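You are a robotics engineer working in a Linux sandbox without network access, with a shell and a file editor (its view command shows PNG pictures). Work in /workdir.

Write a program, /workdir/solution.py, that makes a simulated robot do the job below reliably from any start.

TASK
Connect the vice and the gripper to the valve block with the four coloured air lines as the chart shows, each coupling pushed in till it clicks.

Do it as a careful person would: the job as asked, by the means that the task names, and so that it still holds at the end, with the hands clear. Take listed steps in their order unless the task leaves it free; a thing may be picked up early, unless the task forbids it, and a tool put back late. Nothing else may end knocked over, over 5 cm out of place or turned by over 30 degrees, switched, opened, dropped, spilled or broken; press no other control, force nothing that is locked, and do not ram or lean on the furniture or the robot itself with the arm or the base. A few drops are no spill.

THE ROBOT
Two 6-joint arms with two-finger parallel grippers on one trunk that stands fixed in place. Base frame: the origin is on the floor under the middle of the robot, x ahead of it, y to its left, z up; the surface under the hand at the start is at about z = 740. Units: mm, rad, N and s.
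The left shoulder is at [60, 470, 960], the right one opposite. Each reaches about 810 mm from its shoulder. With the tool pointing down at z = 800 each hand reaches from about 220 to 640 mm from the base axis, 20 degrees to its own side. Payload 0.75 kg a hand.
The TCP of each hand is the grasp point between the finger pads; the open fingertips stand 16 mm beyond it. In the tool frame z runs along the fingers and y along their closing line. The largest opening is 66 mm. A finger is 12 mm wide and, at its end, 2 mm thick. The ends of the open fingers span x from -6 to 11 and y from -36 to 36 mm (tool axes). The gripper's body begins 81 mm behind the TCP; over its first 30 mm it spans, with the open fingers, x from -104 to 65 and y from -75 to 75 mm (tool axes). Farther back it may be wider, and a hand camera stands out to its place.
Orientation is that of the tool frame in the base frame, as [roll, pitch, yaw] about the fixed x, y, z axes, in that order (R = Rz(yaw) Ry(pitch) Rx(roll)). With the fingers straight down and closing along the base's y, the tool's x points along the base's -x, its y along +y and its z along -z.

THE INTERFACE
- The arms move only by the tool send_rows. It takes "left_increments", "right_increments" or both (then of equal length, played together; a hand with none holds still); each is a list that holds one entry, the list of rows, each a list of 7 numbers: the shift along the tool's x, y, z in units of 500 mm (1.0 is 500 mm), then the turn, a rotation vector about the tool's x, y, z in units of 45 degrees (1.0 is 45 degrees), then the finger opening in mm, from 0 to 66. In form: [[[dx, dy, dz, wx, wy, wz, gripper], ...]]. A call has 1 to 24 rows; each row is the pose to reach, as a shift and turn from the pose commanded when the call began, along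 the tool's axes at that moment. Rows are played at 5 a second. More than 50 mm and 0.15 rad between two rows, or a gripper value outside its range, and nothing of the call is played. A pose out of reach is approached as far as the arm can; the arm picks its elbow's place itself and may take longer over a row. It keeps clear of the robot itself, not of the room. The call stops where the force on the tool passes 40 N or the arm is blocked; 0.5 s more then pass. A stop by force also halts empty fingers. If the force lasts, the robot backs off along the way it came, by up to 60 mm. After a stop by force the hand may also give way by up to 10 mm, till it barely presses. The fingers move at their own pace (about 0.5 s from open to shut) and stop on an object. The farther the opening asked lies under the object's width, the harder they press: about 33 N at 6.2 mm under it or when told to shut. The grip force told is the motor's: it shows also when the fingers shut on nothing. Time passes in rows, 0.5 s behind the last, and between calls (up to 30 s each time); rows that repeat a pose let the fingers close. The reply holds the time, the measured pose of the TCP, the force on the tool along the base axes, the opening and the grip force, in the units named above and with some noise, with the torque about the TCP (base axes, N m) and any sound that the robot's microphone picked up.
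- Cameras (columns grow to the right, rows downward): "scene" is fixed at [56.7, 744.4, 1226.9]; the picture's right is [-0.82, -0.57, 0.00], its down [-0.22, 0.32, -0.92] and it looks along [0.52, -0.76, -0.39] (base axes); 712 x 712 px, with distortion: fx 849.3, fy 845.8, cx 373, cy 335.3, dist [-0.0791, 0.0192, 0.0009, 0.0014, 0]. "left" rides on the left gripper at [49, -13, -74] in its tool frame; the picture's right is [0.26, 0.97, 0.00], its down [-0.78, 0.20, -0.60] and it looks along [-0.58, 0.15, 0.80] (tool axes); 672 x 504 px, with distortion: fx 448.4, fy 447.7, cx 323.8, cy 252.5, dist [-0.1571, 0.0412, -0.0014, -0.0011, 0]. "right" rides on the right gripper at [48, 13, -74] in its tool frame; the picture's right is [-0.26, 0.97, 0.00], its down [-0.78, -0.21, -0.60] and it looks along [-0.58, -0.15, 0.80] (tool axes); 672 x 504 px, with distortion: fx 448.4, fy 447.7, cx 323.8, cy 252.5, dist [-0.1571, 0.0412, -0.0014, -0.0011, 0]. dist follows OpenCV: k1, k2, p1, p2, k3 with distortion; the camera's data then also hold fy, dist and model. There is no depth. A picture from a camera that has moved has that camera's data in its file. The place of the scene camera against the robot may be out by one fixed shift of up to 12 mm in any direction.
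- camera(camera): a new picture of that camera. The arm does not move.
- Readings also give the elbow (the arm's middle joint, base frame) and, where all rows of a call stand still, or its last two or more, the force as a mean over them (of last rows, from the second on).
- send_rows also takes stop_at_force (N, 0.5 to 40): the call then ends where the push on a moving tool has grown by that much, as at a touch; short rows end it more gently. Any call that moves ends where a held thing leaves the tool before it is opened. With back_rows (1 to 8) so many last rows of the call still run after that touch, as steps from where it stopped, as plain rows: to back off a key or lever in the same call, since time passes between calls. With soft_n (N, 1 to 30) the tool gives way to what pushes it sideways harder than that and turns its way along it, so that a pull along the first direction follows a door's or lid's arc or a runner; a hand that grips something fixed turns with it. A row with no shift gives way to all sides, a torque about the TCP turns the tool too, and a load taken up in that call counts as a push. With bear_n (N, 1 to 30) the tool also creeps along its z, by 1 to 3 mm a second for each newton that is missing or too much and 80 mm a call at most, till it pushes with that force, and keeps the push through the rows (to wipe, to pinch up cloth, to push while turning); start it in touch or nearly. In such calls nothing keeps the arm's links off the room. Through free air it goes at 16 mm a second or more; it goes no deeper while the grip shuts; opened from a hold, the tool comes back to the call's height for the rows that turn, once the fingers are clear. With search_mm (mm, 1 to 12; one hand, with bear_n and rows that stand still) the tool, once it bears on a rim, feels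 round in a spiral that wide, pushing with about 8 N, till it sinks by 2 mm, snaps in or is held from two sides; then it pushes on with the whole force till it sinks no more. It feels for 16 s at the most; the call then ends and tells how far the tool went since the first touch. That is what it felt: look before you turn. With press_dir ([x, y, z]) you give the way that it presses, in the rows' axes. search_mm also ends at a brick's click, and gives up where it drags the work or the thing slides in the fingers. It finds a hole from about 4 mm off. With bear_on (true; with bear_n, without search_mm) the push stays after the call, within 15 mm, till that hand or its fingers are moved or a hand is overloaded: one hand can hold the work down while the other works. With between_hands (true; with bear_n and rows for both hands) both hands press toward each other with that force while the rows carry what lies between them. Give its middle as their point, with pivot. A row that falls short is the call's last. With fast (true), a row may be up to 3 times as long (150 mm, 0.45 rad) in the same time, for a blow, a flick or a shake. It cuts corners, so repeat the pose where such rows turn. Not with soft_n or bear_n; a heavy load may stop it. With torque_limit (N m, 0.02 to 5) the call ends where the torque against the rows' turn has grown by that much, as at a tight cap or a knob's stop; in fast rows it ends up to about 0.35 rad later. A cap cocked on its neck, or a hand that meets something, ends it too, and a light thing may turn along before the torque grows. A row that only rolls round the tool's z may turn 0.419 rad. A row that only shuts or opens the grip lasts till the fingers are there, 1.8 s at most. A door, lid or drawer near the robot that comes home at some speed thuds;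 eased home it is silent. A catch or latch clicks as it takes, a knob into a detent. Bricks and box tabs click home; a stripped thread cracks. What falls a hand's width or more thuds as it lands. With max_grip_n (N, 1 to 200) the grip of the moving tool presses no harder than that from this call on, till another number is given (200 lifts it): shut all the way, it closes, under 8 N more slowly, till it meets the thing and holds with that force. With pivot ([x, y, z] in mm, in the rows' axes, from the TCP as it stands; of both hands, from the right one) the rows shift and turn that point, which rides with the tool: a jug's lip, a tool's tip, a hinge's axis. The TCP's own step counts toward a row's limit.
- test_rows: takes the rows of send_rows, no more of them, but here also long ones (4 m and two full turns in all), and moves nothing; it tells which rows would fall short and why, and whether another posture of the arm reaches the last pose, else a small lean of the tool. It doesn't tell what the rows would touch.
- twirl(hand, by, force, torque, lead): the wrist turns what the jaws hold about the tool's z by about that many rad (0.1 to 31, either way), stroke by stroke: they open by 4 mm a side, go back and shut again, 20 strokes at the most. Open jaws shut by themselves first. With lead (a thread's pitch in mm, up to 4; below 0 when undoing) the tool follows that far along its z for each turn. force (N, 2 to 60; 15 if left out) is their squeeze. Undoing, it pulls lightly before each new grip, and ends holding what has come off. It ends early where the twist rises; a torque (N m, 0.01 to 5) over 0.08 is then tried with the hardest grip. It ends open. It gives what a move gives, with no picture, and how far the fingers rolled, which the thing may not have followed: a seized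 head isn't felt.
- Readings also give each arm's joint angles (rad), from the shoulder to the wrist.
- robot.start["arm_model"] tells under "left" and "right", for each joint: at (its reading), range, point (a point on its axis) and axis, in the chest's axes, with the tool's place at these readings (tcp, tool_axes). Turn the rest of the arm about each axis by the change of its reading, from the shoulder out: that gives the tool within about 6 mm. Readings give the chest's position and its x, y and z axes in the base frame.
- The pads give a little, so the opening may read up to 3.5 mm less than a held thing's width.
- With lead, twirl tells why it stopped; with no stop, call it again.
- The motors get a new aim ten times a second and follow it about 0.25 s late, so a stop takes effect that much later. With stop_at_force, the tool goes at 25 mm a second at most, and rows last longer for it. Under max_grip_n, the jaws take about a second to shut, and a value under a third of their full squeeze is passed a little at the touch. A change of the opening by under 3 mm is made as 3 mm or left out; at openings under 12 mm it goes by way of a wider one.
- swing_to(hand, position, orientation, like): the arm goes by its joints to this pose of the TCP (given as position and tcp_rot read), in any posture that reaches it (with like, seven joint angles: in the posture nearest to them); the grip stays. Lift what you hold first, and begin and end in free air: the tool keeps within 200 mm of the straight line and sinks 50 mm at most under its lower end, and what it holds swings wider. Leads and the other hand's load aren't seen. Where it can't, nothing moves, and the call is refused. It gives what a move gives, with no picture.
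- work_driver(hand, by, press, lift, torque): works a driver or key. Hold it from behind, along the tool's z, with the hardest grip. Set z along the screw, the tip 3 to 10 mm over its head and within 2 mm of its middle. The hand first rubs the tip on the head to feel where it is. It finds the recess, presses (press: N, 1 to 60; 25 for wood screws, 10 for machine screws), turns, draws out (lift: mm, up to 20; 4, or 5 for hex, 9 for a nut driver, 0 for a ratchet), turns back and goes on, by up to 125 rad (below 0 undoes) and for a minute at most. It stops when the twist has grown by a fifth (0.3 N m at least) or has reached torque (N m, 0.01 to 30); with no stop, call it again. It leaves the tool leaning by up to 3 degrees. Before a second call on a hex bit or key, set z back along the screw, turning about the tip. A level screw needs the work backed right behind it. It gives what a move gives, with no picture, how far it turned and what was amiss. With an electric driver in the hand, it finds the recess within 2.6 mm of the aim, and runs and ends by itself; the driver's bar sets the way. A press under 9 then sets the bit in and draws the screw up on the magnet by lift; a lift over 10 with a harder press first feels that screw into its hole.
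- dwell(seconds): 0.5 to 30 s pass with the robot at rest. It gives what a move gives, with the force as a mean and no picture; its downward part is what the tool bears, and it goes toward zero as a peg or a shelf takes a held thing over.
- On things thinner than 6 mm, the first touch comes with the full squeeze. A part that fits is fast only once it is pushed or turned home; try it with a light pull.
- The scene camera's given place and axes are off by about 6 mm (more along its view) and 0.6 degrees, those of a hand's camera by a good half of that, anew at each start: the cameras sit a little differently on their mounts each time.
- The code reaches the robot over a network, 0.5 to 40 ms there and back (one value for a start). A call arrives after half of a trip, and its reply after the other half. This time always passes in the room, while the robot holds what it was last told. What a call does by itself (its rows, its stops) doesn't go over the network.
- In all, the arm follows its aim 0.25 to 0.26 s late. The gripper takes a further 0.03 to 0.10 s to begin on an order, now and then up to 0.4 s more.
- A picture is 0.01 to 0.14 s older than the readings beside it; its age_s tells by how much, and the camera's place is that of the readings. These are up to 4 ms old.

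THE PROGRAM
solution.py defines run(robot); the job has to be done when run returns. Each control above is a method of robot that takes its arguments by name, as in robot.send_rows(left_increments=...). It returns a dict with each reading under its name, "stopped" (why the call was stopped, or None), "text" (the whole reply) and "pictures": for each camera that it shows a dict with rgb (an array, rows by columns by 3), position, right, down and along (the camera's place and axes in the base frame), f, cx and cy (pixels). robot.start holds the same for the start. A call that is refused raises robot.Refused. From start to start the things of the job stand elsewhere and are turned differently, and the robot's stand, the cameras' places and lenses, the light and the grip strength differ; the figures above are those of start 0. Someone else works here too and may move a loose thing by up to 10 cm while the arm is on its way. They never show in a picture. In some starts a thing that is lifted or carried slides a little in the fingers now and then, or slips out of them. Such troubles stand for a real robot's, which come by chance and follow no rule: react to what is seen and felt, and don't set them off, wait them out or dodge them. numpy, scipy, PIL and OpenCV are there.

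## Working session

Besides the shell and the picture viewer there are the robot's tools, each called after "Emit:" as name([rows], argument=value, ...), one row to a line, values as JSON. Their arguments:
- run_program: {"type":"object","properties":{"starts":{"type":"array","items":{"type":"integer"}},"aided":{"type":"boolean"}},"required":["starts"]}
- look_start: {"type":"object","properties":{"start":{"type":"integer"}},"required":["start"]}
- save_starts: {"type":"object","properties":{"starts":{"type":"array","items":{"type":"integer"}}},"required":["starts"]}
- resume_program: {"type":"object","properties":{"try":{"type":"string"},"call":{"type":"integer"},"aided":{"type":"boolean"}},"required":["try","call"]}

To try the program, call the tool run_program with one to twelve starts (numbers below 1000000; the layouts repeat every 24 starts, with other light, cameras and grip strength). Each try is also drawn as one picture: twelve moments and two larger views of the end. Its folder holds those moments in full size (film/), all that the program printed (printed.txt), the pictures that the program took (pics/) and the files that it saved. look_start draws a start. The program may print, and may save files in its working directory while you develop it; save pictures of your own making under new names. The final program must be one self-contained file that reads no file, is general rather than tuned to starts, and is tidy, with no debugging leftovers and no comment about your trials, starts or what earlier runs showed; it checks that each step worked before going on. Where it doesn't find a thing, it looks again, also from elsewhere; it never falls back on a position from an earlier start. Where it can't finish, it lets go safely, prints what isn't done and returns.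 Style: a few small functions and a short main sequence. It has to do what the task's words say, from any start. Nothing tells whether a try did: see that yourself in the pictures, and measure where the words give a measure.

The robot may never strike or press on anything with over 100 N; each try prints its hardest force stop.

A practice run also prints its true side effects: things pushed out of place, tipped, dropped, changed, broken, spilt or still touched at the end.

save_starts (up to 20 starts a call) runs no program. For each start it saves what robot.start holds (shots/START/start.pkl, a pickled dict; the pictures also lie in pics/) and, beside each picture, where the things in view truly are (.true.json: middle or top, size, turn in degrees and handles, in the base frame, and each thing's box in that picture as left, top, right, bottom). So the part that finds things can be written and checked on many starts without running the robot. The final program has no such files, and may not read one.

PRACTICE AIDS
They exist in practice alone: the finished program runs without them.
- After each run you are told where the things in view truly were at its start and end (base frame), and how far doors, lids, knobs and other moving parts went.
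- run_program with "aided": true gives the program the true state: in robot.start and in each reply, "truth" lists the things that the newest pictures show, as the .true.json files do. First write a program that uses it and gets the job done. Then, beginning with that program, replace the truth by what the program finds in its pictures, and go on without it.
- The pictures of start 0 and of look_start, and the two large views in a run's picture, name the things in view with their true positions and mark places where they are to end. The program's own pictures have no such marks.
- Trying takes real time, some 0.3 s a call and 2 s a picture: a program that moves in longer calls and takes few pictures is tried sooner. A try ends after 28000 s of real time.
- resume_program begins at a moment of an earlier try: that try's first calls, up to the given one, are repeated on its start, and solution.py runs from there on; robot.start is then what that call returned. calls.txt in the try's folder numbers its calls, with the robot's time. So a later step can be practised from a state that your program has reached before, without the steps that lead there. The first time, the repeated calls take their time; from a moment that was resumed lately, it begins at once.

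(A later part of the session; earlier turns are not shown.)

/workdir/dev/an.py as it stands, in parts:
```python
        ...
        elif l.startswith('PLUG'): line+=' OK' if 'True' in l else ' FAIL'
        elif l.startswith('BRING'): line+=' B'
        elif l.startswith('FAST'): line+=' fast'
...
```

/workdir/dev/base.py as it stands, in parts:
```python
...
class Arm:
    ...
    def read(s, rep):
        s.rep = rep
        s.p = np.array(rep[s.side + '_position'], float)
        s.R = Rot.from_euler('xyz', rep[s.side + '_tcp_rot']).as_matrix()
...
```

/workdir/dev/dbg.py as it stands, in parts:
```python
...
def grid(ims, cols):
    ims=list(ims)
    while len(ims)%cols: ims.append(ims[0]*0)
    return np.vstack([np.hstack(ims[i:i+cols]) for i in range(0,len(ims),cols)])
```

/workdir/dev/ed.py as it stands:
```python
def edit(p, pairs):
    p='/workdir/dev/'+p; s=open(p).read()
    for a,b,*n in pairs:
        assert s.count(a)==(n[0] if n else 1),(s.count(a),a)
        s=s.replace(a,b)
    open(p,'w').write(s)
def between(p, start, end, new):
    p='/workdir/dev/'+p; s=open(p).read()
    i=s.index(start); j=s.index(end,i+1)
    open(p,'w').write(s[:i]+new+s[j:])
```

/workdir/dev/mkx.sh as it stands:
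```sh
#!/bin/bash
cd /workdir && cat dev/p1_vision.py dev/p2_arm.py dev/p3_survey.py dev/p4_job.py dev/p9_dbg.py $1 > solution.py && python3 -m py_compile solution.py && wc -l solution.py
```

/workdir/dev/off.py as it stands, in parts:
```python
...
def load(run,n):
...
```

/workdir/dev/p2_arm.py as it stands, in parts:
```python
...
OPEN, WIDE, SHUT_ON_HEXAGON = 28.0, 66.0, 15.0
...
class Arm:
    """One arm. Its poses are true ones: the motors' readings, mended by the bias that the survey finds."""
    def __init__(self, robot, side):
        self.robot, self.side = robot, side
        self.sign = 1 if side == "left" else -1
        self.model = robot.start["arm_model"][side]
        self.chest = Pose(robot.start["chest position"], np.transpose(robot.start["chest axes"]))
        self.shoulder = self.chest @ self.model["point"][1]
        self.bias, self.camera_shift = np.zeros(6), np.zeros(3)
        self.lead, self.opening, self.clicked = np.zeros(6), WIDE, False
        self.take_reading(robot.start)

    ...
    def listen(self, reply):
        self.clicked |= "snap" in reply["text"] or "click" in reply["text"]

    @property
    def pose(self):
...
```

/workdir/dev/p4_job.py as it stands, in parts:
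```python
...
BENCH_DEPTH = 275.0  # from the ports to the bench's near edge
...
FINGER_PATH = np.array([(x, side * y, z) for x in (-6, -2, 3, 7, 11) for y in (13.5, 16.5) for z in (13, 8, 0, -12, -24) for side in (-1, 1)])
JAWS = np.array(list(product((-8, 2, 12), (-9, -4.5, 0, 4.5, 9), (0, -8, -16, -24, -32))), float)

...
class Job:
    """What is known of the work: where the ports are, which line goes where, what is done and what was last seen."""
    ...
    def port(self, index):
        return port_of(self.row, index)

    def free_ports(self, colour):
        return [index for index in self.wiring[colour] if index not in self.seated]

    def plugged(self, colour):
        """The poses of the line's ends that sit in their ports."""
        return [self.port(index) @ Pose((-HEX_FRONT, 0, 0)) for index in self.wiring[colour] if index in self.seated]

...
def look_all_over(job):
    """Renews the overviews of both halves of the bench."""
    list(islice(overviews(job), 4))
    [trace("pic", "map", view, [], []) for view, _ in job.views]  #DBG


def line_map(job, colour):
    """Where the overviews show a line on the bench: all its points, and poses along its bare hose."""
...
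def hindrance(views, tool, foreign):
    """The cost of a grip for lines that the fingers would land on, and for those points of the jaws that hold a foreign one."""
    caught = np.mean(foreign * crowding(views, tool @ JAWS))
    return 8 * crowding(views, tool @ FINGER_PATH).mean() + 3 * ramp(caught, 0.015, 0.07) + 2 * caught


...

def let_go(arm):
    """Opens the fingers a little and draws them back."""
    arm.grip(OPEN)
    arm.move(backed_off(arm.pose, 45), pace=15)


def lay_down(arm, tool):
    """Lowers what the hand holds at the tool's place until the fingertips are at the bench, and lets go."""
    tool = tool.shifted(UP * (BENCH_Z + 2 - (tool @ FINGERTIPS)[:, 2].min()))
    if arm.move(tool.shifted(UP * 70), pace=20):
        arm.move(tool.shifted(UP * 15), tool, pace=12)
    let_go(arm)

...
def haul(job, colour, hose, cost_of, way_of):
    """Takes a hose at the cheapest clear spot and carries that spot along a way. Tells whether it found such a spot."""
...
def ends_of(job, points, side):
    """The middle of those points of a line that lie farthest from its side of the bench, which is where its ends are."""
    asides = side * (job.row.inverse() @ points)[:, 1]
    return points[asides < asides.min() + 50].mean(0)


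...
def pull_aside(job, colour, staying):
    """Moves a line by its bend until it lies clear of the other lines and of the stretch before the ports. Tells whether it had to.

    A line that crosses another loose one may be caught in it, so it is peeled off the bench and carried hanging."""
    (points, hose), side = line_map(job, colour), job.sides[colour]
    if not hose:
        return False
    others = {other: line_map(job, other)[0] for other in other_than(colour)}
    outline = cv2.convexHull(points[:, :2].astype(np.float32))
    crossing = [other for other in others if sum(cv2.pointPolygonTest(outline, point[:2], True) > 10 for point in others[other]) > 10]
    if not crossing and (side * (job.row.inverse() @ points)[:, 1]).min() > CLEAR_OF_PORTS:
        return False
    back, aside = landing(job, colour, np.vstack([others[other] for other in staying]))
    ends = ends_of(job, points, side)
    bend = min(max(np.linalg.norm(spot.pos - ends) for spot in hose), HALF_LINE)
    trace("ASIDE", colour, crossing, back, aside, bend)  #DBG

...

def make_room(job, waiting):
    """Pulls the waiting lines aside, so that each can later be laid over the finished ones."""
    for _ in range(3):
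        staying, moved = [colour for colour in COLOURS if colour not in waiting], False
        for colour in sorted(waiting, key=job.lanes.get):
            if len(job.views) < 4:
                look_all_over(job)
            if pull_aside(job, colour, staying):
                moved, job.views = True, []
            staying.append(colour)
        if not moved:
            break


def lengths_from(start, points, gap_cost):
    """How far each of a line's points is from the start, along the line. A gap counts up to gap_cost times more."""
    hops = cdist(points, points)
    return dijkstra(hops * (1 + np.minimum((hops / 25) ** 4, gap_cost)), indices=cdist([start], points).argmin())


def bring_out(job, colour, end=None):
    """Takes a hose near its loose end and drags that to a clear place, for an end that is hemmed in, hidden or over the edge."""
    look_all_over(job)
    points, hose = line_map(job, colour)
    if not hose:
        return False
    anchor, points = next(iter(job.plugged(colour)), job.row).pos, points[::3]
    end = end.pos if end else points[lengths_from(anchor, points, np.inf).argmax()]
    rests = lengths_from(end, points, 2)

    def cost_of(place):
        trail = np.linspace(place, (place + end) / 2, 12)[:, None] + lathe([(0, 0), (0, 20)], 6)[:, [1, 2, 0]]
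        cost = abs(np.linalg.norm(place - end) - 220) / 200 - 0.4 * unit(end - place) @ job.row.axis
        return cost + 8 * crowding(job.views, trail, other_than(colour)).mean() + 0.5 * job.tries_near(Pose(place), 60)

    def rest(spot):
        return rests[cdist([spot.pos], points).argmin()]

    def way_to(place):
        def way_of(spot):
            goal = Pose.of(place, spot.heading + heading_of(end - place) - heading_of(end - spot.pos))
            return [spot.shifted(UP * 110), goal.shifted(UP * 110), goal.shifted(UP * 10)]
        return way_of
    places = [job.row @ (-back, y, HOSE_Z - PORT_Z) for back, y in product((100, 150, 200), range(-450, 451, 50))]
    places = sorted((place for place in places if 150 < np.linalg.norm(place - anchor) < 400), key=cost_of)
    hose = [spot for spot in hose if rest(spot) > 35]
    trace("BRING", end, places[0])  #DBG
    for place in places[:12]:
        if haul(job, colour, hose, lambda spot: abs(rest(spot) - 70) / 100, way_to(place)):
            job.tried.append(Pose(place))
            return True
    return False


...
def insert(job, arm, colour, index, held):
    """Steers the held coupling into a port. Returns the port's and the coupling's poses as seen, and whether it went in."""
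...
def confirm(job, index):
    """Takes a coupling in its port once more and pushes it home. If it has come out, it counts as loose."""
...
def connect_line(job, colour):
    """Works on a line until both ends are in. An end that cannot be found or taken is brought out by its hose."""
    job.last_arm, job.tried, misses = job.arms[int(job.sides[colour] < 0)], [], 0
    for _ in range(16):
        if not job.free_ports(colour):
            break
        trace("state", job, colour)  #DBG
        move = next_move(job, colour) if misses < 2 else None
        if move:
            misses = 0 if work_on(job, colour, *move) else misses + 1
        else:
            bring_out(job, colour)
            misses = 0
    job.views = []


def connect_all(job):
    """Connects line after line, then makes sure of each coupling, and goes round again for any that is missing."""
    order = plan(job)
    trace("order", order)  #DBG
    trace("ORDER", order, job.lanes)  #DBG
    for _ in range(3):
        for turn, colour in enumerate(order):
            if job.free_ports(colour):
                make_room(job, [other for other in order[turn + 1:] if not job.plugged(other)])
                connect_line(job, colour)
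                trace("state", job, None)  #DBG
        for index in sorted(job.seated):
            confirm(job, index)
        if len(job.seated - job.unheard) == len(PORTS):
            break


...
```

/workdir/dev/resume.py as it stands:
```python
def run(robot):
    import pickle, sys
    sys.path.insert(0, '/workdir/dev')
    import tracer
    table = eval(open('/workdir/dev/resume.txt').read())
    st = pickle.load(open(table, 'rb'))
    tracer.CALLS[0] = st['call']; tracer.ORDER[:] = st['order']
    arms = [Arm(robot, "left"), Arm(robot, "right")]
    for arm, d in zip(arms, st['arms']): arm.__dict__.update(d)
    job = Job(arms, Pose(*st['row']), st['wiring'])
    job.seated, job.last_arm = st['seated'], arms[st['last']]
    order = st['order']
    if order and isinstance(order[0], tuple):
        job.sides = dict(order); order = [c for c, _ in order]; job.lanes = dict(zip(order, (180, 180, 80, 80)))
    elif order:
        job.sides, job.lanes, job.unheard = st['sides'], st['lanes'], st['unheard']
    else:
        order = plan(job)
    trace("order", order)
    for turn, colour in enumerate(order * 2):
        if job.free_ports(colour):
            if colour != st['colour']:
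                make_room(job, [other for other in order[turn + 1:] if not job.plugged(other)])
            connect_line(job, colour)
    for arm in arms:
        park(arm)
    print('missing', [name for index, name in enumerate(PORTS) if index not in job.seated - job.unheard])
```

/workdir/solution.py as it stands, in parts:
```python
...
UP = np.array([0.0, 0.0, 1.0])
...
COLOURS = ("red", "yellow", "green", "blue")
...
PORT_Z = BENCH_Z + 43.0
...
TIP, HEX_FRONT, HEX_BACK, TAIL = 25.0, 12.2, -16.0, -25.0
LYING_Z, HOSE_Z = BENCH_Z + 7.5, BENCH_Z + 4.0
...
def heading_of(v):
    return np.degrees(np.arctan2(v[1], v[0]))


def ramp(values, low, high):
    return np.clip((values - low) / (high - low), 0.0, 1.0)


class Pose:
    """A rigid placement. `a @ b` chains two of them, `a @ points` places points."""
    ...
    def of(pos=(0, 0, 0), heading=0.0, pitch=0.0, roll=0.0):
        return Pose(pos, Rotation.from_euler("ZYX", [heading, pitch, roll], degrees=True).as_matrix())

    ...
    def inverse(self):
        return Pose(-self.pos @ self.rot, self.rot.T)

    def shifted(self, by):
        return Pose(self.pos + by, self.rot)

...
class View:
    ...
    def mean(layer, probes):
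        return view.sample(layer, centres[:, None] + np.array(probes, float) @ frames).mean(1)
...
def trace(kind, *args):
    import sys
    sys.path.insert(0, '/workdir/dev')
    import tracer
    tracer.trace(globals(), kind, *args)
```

View /workdir/v/a.png

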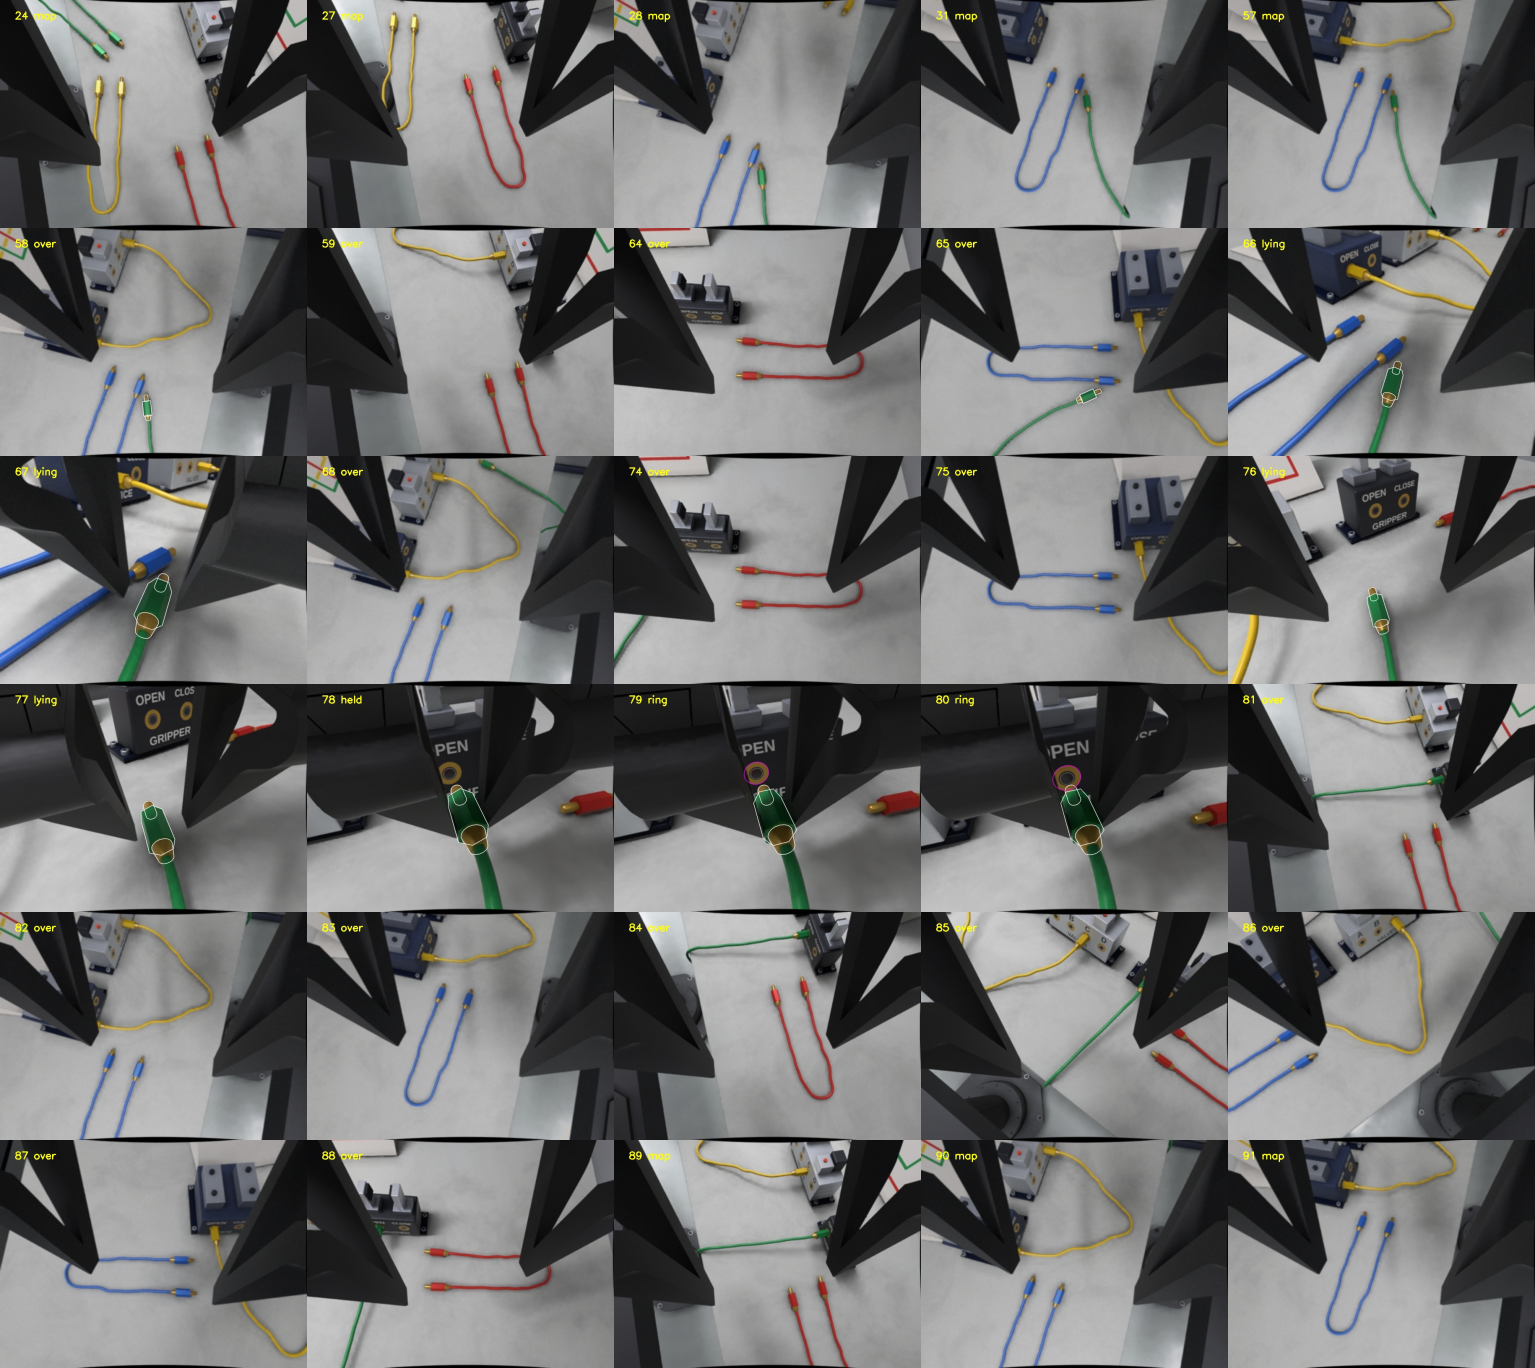

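```bash
cd /workdir && python3 - <<'E'
import glob,re
for d in sorted(glob.glob('runs/037*')):
    L=open(d+'/log.txt').read().split('\n')
    for i,l in enumerate(L):
        if l.startswith('PLUG') and 'False' in l:
            j=max(k for k in range(i) if L[k].startswith('WORK'))
            print(d[-2:],L[j][:90])
            for x in L[j:i]:
                if x.startswith(('grip','  pic')) and 'lying' not in x: print('     ',x[:110])
E
grep -n -B6 -A3 "EV.*limit" runs/037_start30/log.txt | cut -c1-170;  grep -n -B8 -A3 "EV.*thud" runs/037_start42/log.txt | cut -c1-170
```

```text
25 WORK right yellow [415.4 -82.7 747.5] hpr[-30.   0.   0.] valve C 12
      grip 0.0 True [-3.2  0.  12.7] hpr[-180.  -18. -180.]
      gripped 15.2 32.6 1
        pic 39 held [-2.7 -0.5 14.6] hpr[-178.7  -19.5  178.9] 0.53
25 WORK left blue [458.3 205.7 747.5] hpr[32.  0.  0.] vice CLOSE 0
      grip 1.48 True [ 2.5 -0.  14.6] hpr[180. -18. 156.]
      gripped 13.5 33.4 1
        pic 128 held [ 3.   2.  18.9] hpr[178.8 -17.4 157.7] 0.88
25 WORK right red [ 428.9 -292.4  747.5] hpr[90.  0.  0.] valve B None
      grip 0.0 True [-3.2 -0.  12.7] hpr[-180.  -18. -180.]
      gripped 15.2 33.0 1
        pic 145 held [-1.7 -0.2 13.4] hpr[ 179.3  -15.3 -177.5] 0.67
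29 WORK right blue [437.  -88.8 747.5] hpr[-44.   0.   0.] valve D 0
      grip 0.0 True [-3.2  0.  12.7] hpr[-180.  -18. -180.]
      gripped 15.3 31.7 1
        pic 87 held [ 0.   0.5 14.5] hpr[-178.7   10.2 -153.8] 0.98
30 WORK right red [ 417.1 -295.3  747.5] hpr[90.  0.  0.] valve B None
      grip 0.0 True [-3.2  0.  11.2] hpr[180. -18. 180.]
      gripped 15.3 32.7 1
        pic 104 held [-2.  -0.7 12.8] hpr[ 179.7  -16.3 -179. ] 0.71
30 WORK right red [ 434.3 -129.2  747.5] hpr[-30.   0.   0.] gripper CLOSE 0
      grip 1.89 True [-6.1  0.  15.1] hpr[-180.  -18. -156.]
      gripped 13.3 32.6 1
        pic 119 held [-6.  -1.  19.4] hpr[-179.5  -19.2 -150.7] 0.5
46 WORK right red [ 448.1 -323.5  747.5] hpr[-42.   0.   0.] gripper CLOSE 0
      grip 0.89 True [-3.2 -0.  14.2] hpr[180. -18. 156.]
      gripped 13.4 33.1 1
        pic 97 held [-0.8  1.  20.5] hpr[-179.4  -23.9 -150.3] 0.7
68 WORK left green [383.7  51.9 747.5] hpr[50.  0.  0.] valve A 0
      grip 0.66 True [ 2.5  0.  10.9] hpr[180. -18. 180.]
      gripped 13.7 33.0 4
        pic 65 held [ 2.6 -1.1 16. ] hpr[-178.1  -12.1 -141.8] 0.45
68 WORK right blue [454.9 -98.8 747.5] hpr[-38.   0.   0.] valve D 0
      grip 0.0 True [-3.2  0.  11.5] hpr[180. -18. 180.]
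      gripped 15.4 33.4 1
        pic 91 held [-1.5  0.4 11.3] hpr[ 179.6   17.2 -156.1] 0.91
71 WORK left blue [479.4 214.1 747.5] hpr[36.  0.  0.] vice CLOSE 0
      grip 1.75 True [-6.1  0.  17.4] hpr[180. -18. 156.]
      gripped 13.3 33.3 1
        pic 86 held [-6.2  2.  24.6] hpr[179.5 -15.7 154.9] 0.91
695-    mv r t=965.1 [ 422. -216.  833.] [ -0. -24.  18.] err [ 3.9 -1.9  5.5] 0.5 F[ 8.9 11.4 -7.2] w13.3
696-    mv r t=967.7 [ 422. -216.  763.] [ -0. -24.  18.] err [ 1.7 -0.9  3.4] 0.7 F[-3.  -3.4  3. ] w13.3
697-    mv r t=970.4 [ 410. -199.  805.] [ -1. -23.  19.] err [-0.2 -5.4 -1.1] 0.6 F[ 0.9 -0.1 -6.1] w28.4
698-PLUG red gripper CLOSE False
699-state 552 red
700-    mv r t=971.9 [ 410. -205.  865.] [ -2. -24.  18.] err [ 1.6  0.4 -3. ] 0.3 F[ 4.5  3.2 -7.9] w28.8
701:EV 554 stopped in row 9 (right hand): the force on the tool passed its limit at 40 N (the readings are from after the stop); the commanded pose is now the measured on
702-    mv r t=974.2 [ 358. -252. 1063.] [ 88.   0. -24.] err [  58.9   19.8 -161.5] 75.7 F[ 7.7  3.2 -6.3] w66.1
703-  pic 120 over [([433.0, -233.0, 748.0], -62, 0.89)]
704-WORK right red [ 432.8 -233.2  747.5] hpr[-62.   0.   0.] gripper CLOSE 0
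363-gripped 6.6 32.2 4
364-    mv l t=519.1 [424. 185. 852.] [23. 12. 19.] err [ 0.6  2.5 -5.6] 0.8 F[ 0.5 -0.4 -5.4] w6.6
365-put 0.63 [388.1 -63.6 748.5] hpr[ -0.4   0.  -20. ]
366-    mv l t=522.6 [403. -60. 832.] [-0. -8. 19.] err [ 2.9  3.4 -0.3] 0.7 F[-5.2  9.8  1.4] w6.6
367-    mv l t=524.9 [403. -60. 762.] [-0. -8. 19.] err [ 1.3 -1.2  3.5] 0.5 F[-4.4  9.9  4.2] w6.6
368-    mv l t=527.6 [390. -55. 805.] [-0. -8. 19.] err [-0.7  2.2 -7.1] 0.6 F[  6.7 -13.8  -5.2] w27.6
369-state 301 green
370-    mv l t=528.9 [389. -53. 865.] [-0. -8. 18.] err [-0.3 -0.9 -1.3] 0.1 F[ 1.2 -1.8 -4.8] w27.6
371:EV 303 heard: thud
372-    mv l t=535.0 [ 315.  247. 1063.] [-88.   0. -24.] err [-3.1  1.4  4. ] 1.4 F[ 5.9 -7.   0.7] w65.5
373-  pic 76 over []
374-    mv l t=538.3 [ 290.  380. 1010.] [-40.   0.  -0.] err [-0.6  0.2  2.4] 0.6 F[ 5.7 -2.1  0.8] w65.5
```

```bash
cd /workdir && python3 - <<'E'
import sys,cv2
sys.path.insert(0,'dev'); import dbg
ims=[]
for r,ns in ((25,(39,128)),(29,(86,87)),(68,(65,90,91)),(30,(117,118,119,120,121)),(46,(96,97)),(42,(73,74,75,76,77,78))):
    for n in ns:
        im=cv2.resize(cv2.imread(f'runs/037_start{r}/dbg/{n:03d}.jpg'),None,fx=0.43,fy=0.43,interpolation=cv2.INTER_AREA); cv2.putText(im,str(r),(260,30),0,0.7,(0,0,255),2); ims.append(im)
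cv2.imwrite('v/a.png',dbg.grid(ims,5))
E
grep -A6 "pic 86 " runs/037_start29/log.txt | cut -c1-160; grep -A7 "pic 90 " runs/037_start68/log.txt | cut -c1-160
```

```text
  pic 86 lying [443. -93. 748.] hpr[-41.8   4.5  -0.9] 0.98
    mv r t=653.8 [436. -86. 769.] [-42.   0.  18.] err [0.  0.5 0. ] 0.3 F[-3.3 -3.4  2.7] w28.1
    mv r t=654.9 [437. -88. 763.] [-42.   0.  18.] err [ 0.5  0.3 -0.1] 0.3 F[-2.1 -2.7  2.2] w28.1
    mv r t=655.8 [438. -88. 760.] [-42.   0.  18.] err [-0.7 -0.5  0. ] 0.4 F[-7.1 -8.8  3.2] w27.9
gripped 15.3 31.7 1
    mv r t=659.5 [431. -83. 849.] [-42.  -0.  18.] err [ 1.1 -1.4 -4.4] 0.8 F[ 0.1  1.4 -5.2] w13.5
    mv r t=663.3 [486. -61. 795.] [ 0. -0. 18.] err [-1.8  2.5  3.3] 0.5 F[-9.  -9.9  1.2] w13.5
  pic 90 lying [456.2 -99.6 747.3] hpr[-33.1   5.7   0.4] 0.99
    mv r t=677.4 [450. -95. 768.] [-33.   0.  12.] err [-0.7  0.  -0.7] 0.5 F[-7.  -7.6  3.1] w28.0
    mv r t=678.3 [451. -96. 762.] [-33.   0.  12.] err [2.1 1.1 0.8] 0.7 F[-6.5 -8.1  1.7] w28.0
    mv r t=679.3 [451. -96. 759.] [-33.   0.  12.] err [-0.8 -0.7  0.4] 0.4 F[0.6 0.2 4.9] w28.3
gripped 15.4 33.4 1
    mv r t=683.0 [446. -94. 849.] [-33.  -0.  12.] err [-0.9 -2.1 -5.8] 0.8 F[ 0.5  1.5 -5.4] w13.4
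    mv r t=686.6 [478. -66. 794.] [-1. -0. 18.] err [-0.9  2.9  4.4] 0.4 F[-7.9 -9.9  1.7] w13.4
  pic 91 held [-1.5  0.4 11.3] hpr[ 179.6   17.2 -156.1] 0.91
```

View /workdir/v/a.png

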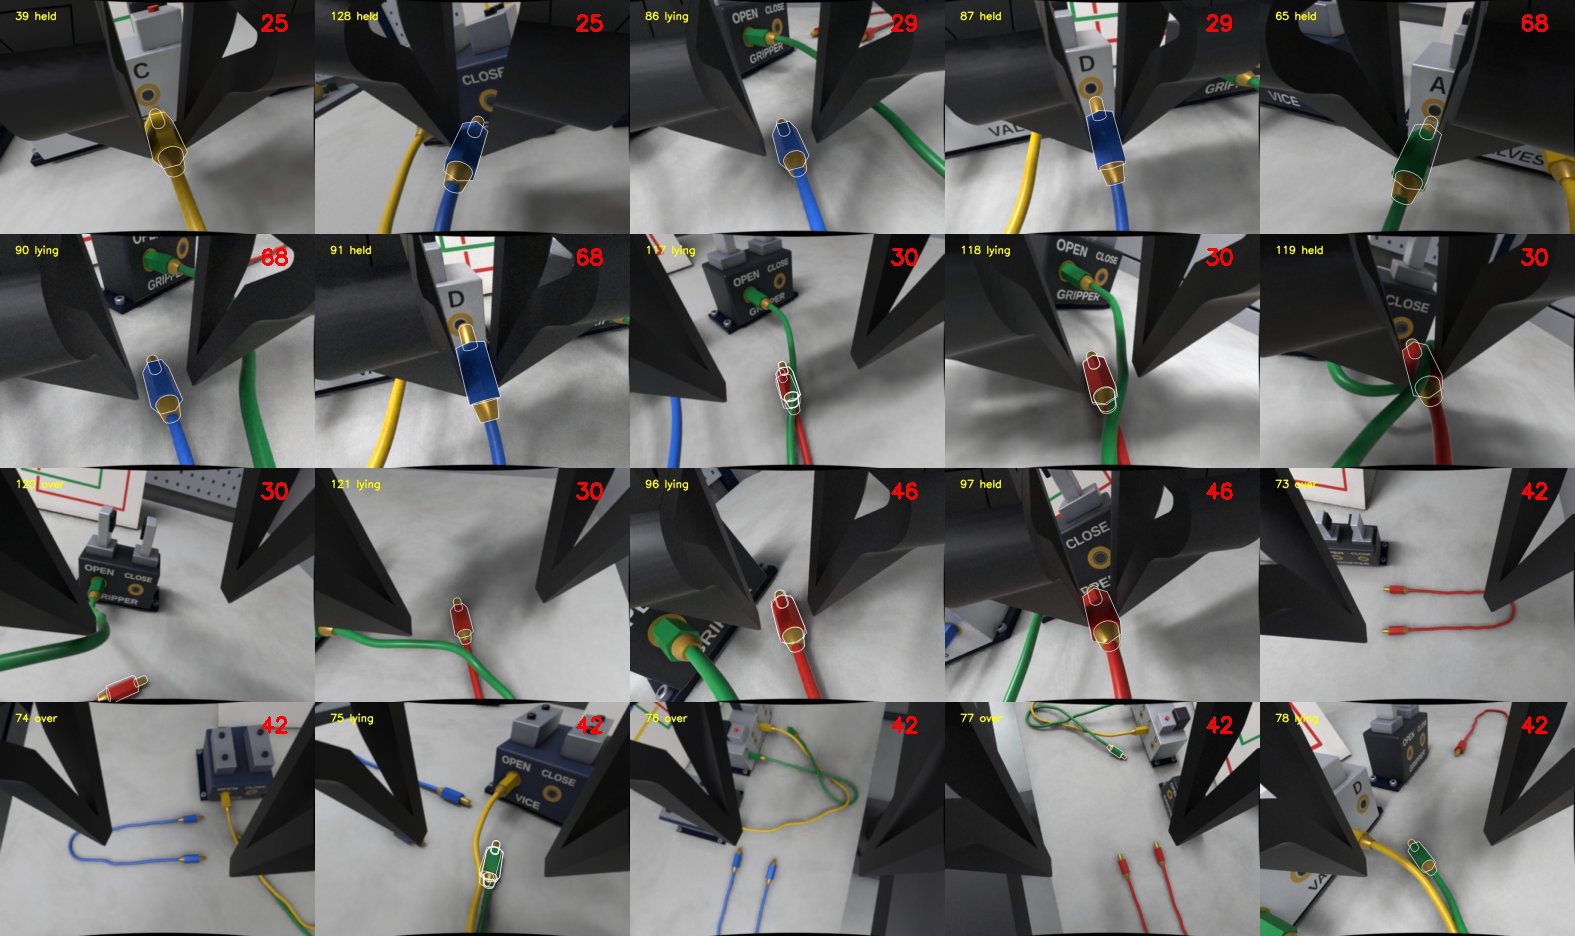

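```bash
cd /workdir && python3 - <<'E'
import sys; sys.path.insert(0,'/workdir/dev')
from ed import *
P='p4_job.py'
edit(P,[('(-9, -4.5, 0, 4.5, 9), (0, -8','range(-12, 13, 4), (0, -8'),('ramp(caught, 0.015, 0.07)','ramp(caught, 0.012, 0.05)')])
between(P,'def make_room','def lengths_from','''def pull_in(job, colour):
    """Swings a line that hangs over the bench's edge onto the bench, about its plugged end or its ends. Tells whether it had to."""
    points, hose = line_map(job, colour)
    overhang = points[(job.row.inverse() @ points)[:, 0] < -BENCH_DEPTH - 6]
    if len(overhang) < 3:
        return False
    pivot, side, back, slack = ends_of(job, points, job.sides[colour]), job.sides[colour], 170, 0.0
    for end in job.plugged(colour):
        pivot, back, slack = end @ (TAIL, 0, 0), 90, 0.12
        side = np.sign(job.port(job.free_ports(colour)[0]).pos[1] - pivot[1])
    x, y, _ = job.row.inverse() @ pivot
    trace("PULLIN", colour, pivot, overhang.mean(0))  #DBG

    def swing(spot):
        radius = (1 - slack) * np.linalg.norm(spot.pos - pivot)
        place = job.row @ (-back, y + side * np.sqrt(max(radius ** 2 - (x + back) ** 2, 0)), HOSE_Z - PORT_Z)
        goal = Pose.of(place, spot.heading + heading_of(place - pivot) - heading_of(spot.pos - pivot))
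        return [spot.shifted(slack * (pivot - spot.pos) + UP * 45), goal.shifted(UP * 60), goal.shifted(UP * 10)]
    return haul(job, colour, hose, lambda spot: cdist([spot.pos], overhang).min() / 50, swing)


def make_room(job, first, waiting):
    """Gets the loose lines wholly onto the bench and the waiting ones aside, so that each can later be laid over the finished ones."""
    for _ in range(4):
        staying, moved = [colour for colour in COLOURS if colour not in waiting], False
        for colour in sorted(waiting, key=job.lanes.get) + [first] * (not job.plugged(first)):
            if len(job.views) < 4:
                look_all_over(job)
            if pull_in(job, colour) or (colour != first and pull_aside(job, colour, staying)):
                moved, job.views = True, []
            staying.append(colour)
        if not moved:
            break


''')
edit(P,[('''    if not hose:
        return False
    anchor, points = next(iter(job.plugged(colour)), job.row).pos, points[::3]
''','''    if not hose or (not end and pull_in(job, colour)):
        return bool(hose)
    anchor, points = next(iter(job.plugged(colour)), job.row).pos, points[::3]
'''),('''    rests = lengths_from(end, points, 2)
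''','''    nearest = cdist([spot.pos for spot in hose], points).argmin(1)
    rests, leashes = (dict(zip(hose, lengths_from(start, points, 2)[nearest])) for start in (end, anchor))
'''),('''    def rest(spot):
        return rests[cdist([spot.pos], points).argmin()]

''',''),
('''    hose = [spot for spot in hose if rest(spot) > 35]
''',''),
('''        if haul(job, colour, hose, lambda spot: abs(rest(spot) - 70) / 100, way_to(place)):
''','''        leash = 50 + max(np.linalg.norm(place - anchor), 200) if job.plugged(colour) else 0
        spots = [spot for spot in hose if rests[spot] > 35 and leashes[spot] > leash]
        if haul(job, colour, spots, lambda spot: abs(rests[spot] - 70) / 100, way_to(place)):
'''),
('make_room(job, [other for','make_room(job, colour, [other for'),
('''        else:
            bring_out(job, colour)
            misses = 0
''','''        else:
            bring_out(job, colour)
            misses = 0
        if any(arm.popped for arm in job.arms):
            confirm_all(job)
'''),
('''        for index in sorted(job.seated):
            confirm(job, index)
''','''        confirm_all(job)
'''),
('''    let_go(arm)


# ---------------------------------------------------------------- the job
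''','''    let_go(arm)


def confirm_all(job):
    for arm in job.arms:
        arm.popped = False
    for index in sorted(job.seated):
        confirm(job, index)


# ---------------------------------------------------------------- the job
''')])
edit('p2_arm.py',[('''        self.lead, self.opening, self.clicked = np.zeros(6), WIDE, False
''','''        self.lead, self.opening = np.zeros(6), WIDE
        self.clicked = self.popped = False
'''),('''"click" in reply["text"]
''','''"click" in reply["text"]
        self.popped |= "heard: pop" in reply["text"]
''')])
edit('resume.py',[('make_room(job, [other','make_room(job, colour, [other')])
edit('an.py',[("elif l.startswith('BRING')","elif l.startswith('PULLIN'): line+=' in-'+l.split()[1][0]\n        elif l.startswith('ASIDE'): line+=' as-'+l.split()[1][0]+('x' if '[]' not in l else '')\n        elif l.startswith('BRING')")])
E
cat > dev/x12.py <<'E'


def run(robot):
    import pickle, sys
    sys.path.insert(0, '/workdir/dev')
    import tracer
    st = pickle.load(open('/workdir/runs/037_start25/state/314.pkl', 'rb'))
    tracer.CALLS[0] = st['call']; tracer.ORDER[:] = st['order']
    arms = [Arm(robot, "left"), Arm(robot, "right")]
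    for arm, d in zip(arms, st['arms']): arm.__dict__.update(d)
    job = Job(arms, Pose(*st['row']), st['wiring'])
    job.seated, job.last_arm = st['seated'], arms[st['last']]
    job.sides, job.lanes, job.unheard = st['sides'], st['lanes'], st['unheard']
    connect_line(job, 'green')
    print(job.seated)
E
sed -i 's/    for _ in range(16):/    for _ in range(16):/' dev/p4_job.py; dev/mkx.sh dev/x12.py; sed -i 's/for _ in range(16):/for _ in range(6):/' solution.py
```

```text
1452 solution.py
```

Emit:
resume_program(try="037_start25", call=314)

```text
start 25: the program ran to its end; ended at 1013 s after 253 calls; force stops 0; side effects: al green line is still touched; picture: runs/038_start25/film.png
truly, at the start (base frame, mm): blue air line middle [466.0, 274.0, 744.0]; blue coupling middle [399.0, 146.0, 747.0], turned 46.0 degrees; blue coupling middle [445.0, 131.0, 747.0], turned 85.0 degrees; yellow air line middle [291.0, -245.0, 744.0]; yellow coupling middle [306.0, -101.0, 747.0], turned -10.0 degrees; yellow coupling middle [352.0, -114.0, 747.0], turned 11.0 degrees; red air line middle [499.0, -247.0, 744.0]; red coupling middle [449.0, -113.0, 747.0], turned 107.0 degrees; red coupling middle [496.0, -104.0, 747.0], turned 104.0 degrees; green air line middle [271.0, 114.0, 742.0]; green coupling middle [326.0, -19.0, 747.0], turned -136.0 degrees; green coupling middle [367.0, 7.0, 747.0], turned -155.0 degrees
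truly, at the end (base frame, mm): blue air line middle [465.0, 430.0, 744.0]; blue coupling middle [423.0, 288.0, 747.0], turned 84.0 degrees; blue coupling middle [490.0, 289.0, 747.0], turned 36.0 degrees; yellow air line middle [404.0, 102.0, 762.0]; yellow coupling middle [533.0, 224.0, 782.0], turned -144.0 degrees; yellow coupling middle [533.0, -20.0, 781.0], turned 76.0 degrees; red air line middle [474.0, -431.0, 744.0]; red coupling middle [440.0, -293.0, 747.0], turned -180.0 degrees; green air line middle [352.0, -94.0, 759.0]; green coupling middle [532.0, -176.0, 782.0], turned -91.0 degrees; air line chart middle [820.0, 44.0, 873.0], turned -82.0 degrees
{0, 4, 6}
```

```bash
cd /workdir && python3 dev/an.py '038_*'; grep -n "PULLIN\|HAUL\|EV \|FAST\|gripped\|BRING" runs/038_start25/log.txt | cut -c1-200; python3 - <<'E'
import sys,cv2,re
sys.path.insert(0,'dev'); import dbg
L=open('runs/038_start25/log.txt').read()
ns=[int(n) for n in re.findall(r'pic (\d+) map',L)]
ims=[cv2.resize(cv2.imread(f'runs/038_start25/dbg/{n:03d}.jpg'),None,fx=0.43,fy=0.43,interpolation=cv2.INTER_AREA) for n in ns]
cv2.imwrite('v/a.png',dbg.grid(ims,4))
E
```

```text
===== 038_start25
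@314 p in-g H(0.63,r) w4
@358 p12 [thud] in-g H(0.61,r) w4
@399 p24 B H(inf,N) H(0.86,r) w3
@440 p36 in-g H(0.54,r) w5
@482 p48 B H(inf,N) H(inf,N) H(inf,N) H(inf,N) H(inf,N) H(1.41,r) w4
@525 p60 B H(inf,N) H(inf,N) H(inf,N) H(inf,N) H(inf,N) H(inf,N) H(inf,N) H(inf,N) H(inf,N) H(inf,N) H(inf,N) H(1.38,r) w2
34:PULLIN green [ 504.4 -177.7  783. ] [ 257.8 -136.8  744. ]
35:HAUL 0.63 right [ 285.7 -140.3  756.7] hpr[  -1.5   17.6 -167.4] 3 [449.7  12.6 766.7] hpr[ -65.8   17.6 -167.4]
42:gripped 4.2 32.6 4
48:EV 360 heard: thud
79:PULLIN green [ 504.4 -177.7  783. ] [259.1 -98.  744. ]
80:HAUL 0.61 right [ 281.8 -105.3  756.7] hpr[ -14.8   17.6 -167.4] 3 [449.4  23.5 766.7] hpr[ -71.6   17.6 -167.4]
86:gripped 4.0 33.0 4
122:BRING [259.1 -83.  744. ] [ 341.5 -300.6  744. ]
123:HAUL inf None None None None
124:HAUL 0.86 right [301.3 -95.9 756.7] hpr[ -17.9   17.6 -167.4] 3 [ 390.  -253.3  766.7] hpr[ -56.5   17.6 -167.4]
130:gripped 3.0 33.5 4
166:PULLIN green [ 504.4 -177.7  783. ] [ 258.2 -183.   744. ]
167:HAUL 0.54 right [ 280.7 -191.   756.7] hpr[  -3.5   17.6 -167.4] 3 [449.1  14.5 766.7] hpr[ -80.9   17.6 -167.4]
173:gripped 4.8 33.0 4
209:BRING [259.1 -95.5 744. ] [ 341.5 -300.6  744. ]
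210:HAUL inf None None None None
211:HAUL inf None None None None
212:HAUL inf None None None None
213:HAUL inf None None None None
214:HAUL inf None None None None
215:HAUL 1.41 right [ 295.  -109.2  756.7] hpr[150.5  17.6 167.4] 3 [441.   -3.7 766.7] hpr[-164.8   17.6  167.4]
222:gripped 3.5 32.8 1
258:BRING [ 259.1 -118.   744. ] [ 341.5 -300.6  744. ]
259:HAUL inf None None None None
260:HAUL inf None None None None
261:HAUL inf None None None None
262:HAUL inf None None None None
263:HAUL inf None None None None
264:HAUL inf None None None None
265:HAUL inf None None None None
266:HAUL inf None None None None
267:HAUL inf None None None None
268:HAUL inf None None None None
269:HAUL inf None None None None
270:HAUL 1.38 right [ 301.6 -127.2  756.7] hpr[ -17.3   17.6 -167.4] 3 [393.8 -52.8 766.7] hpr[  17.9   17.6 -167.4]
277:gripped 2.5 32.8 1
```

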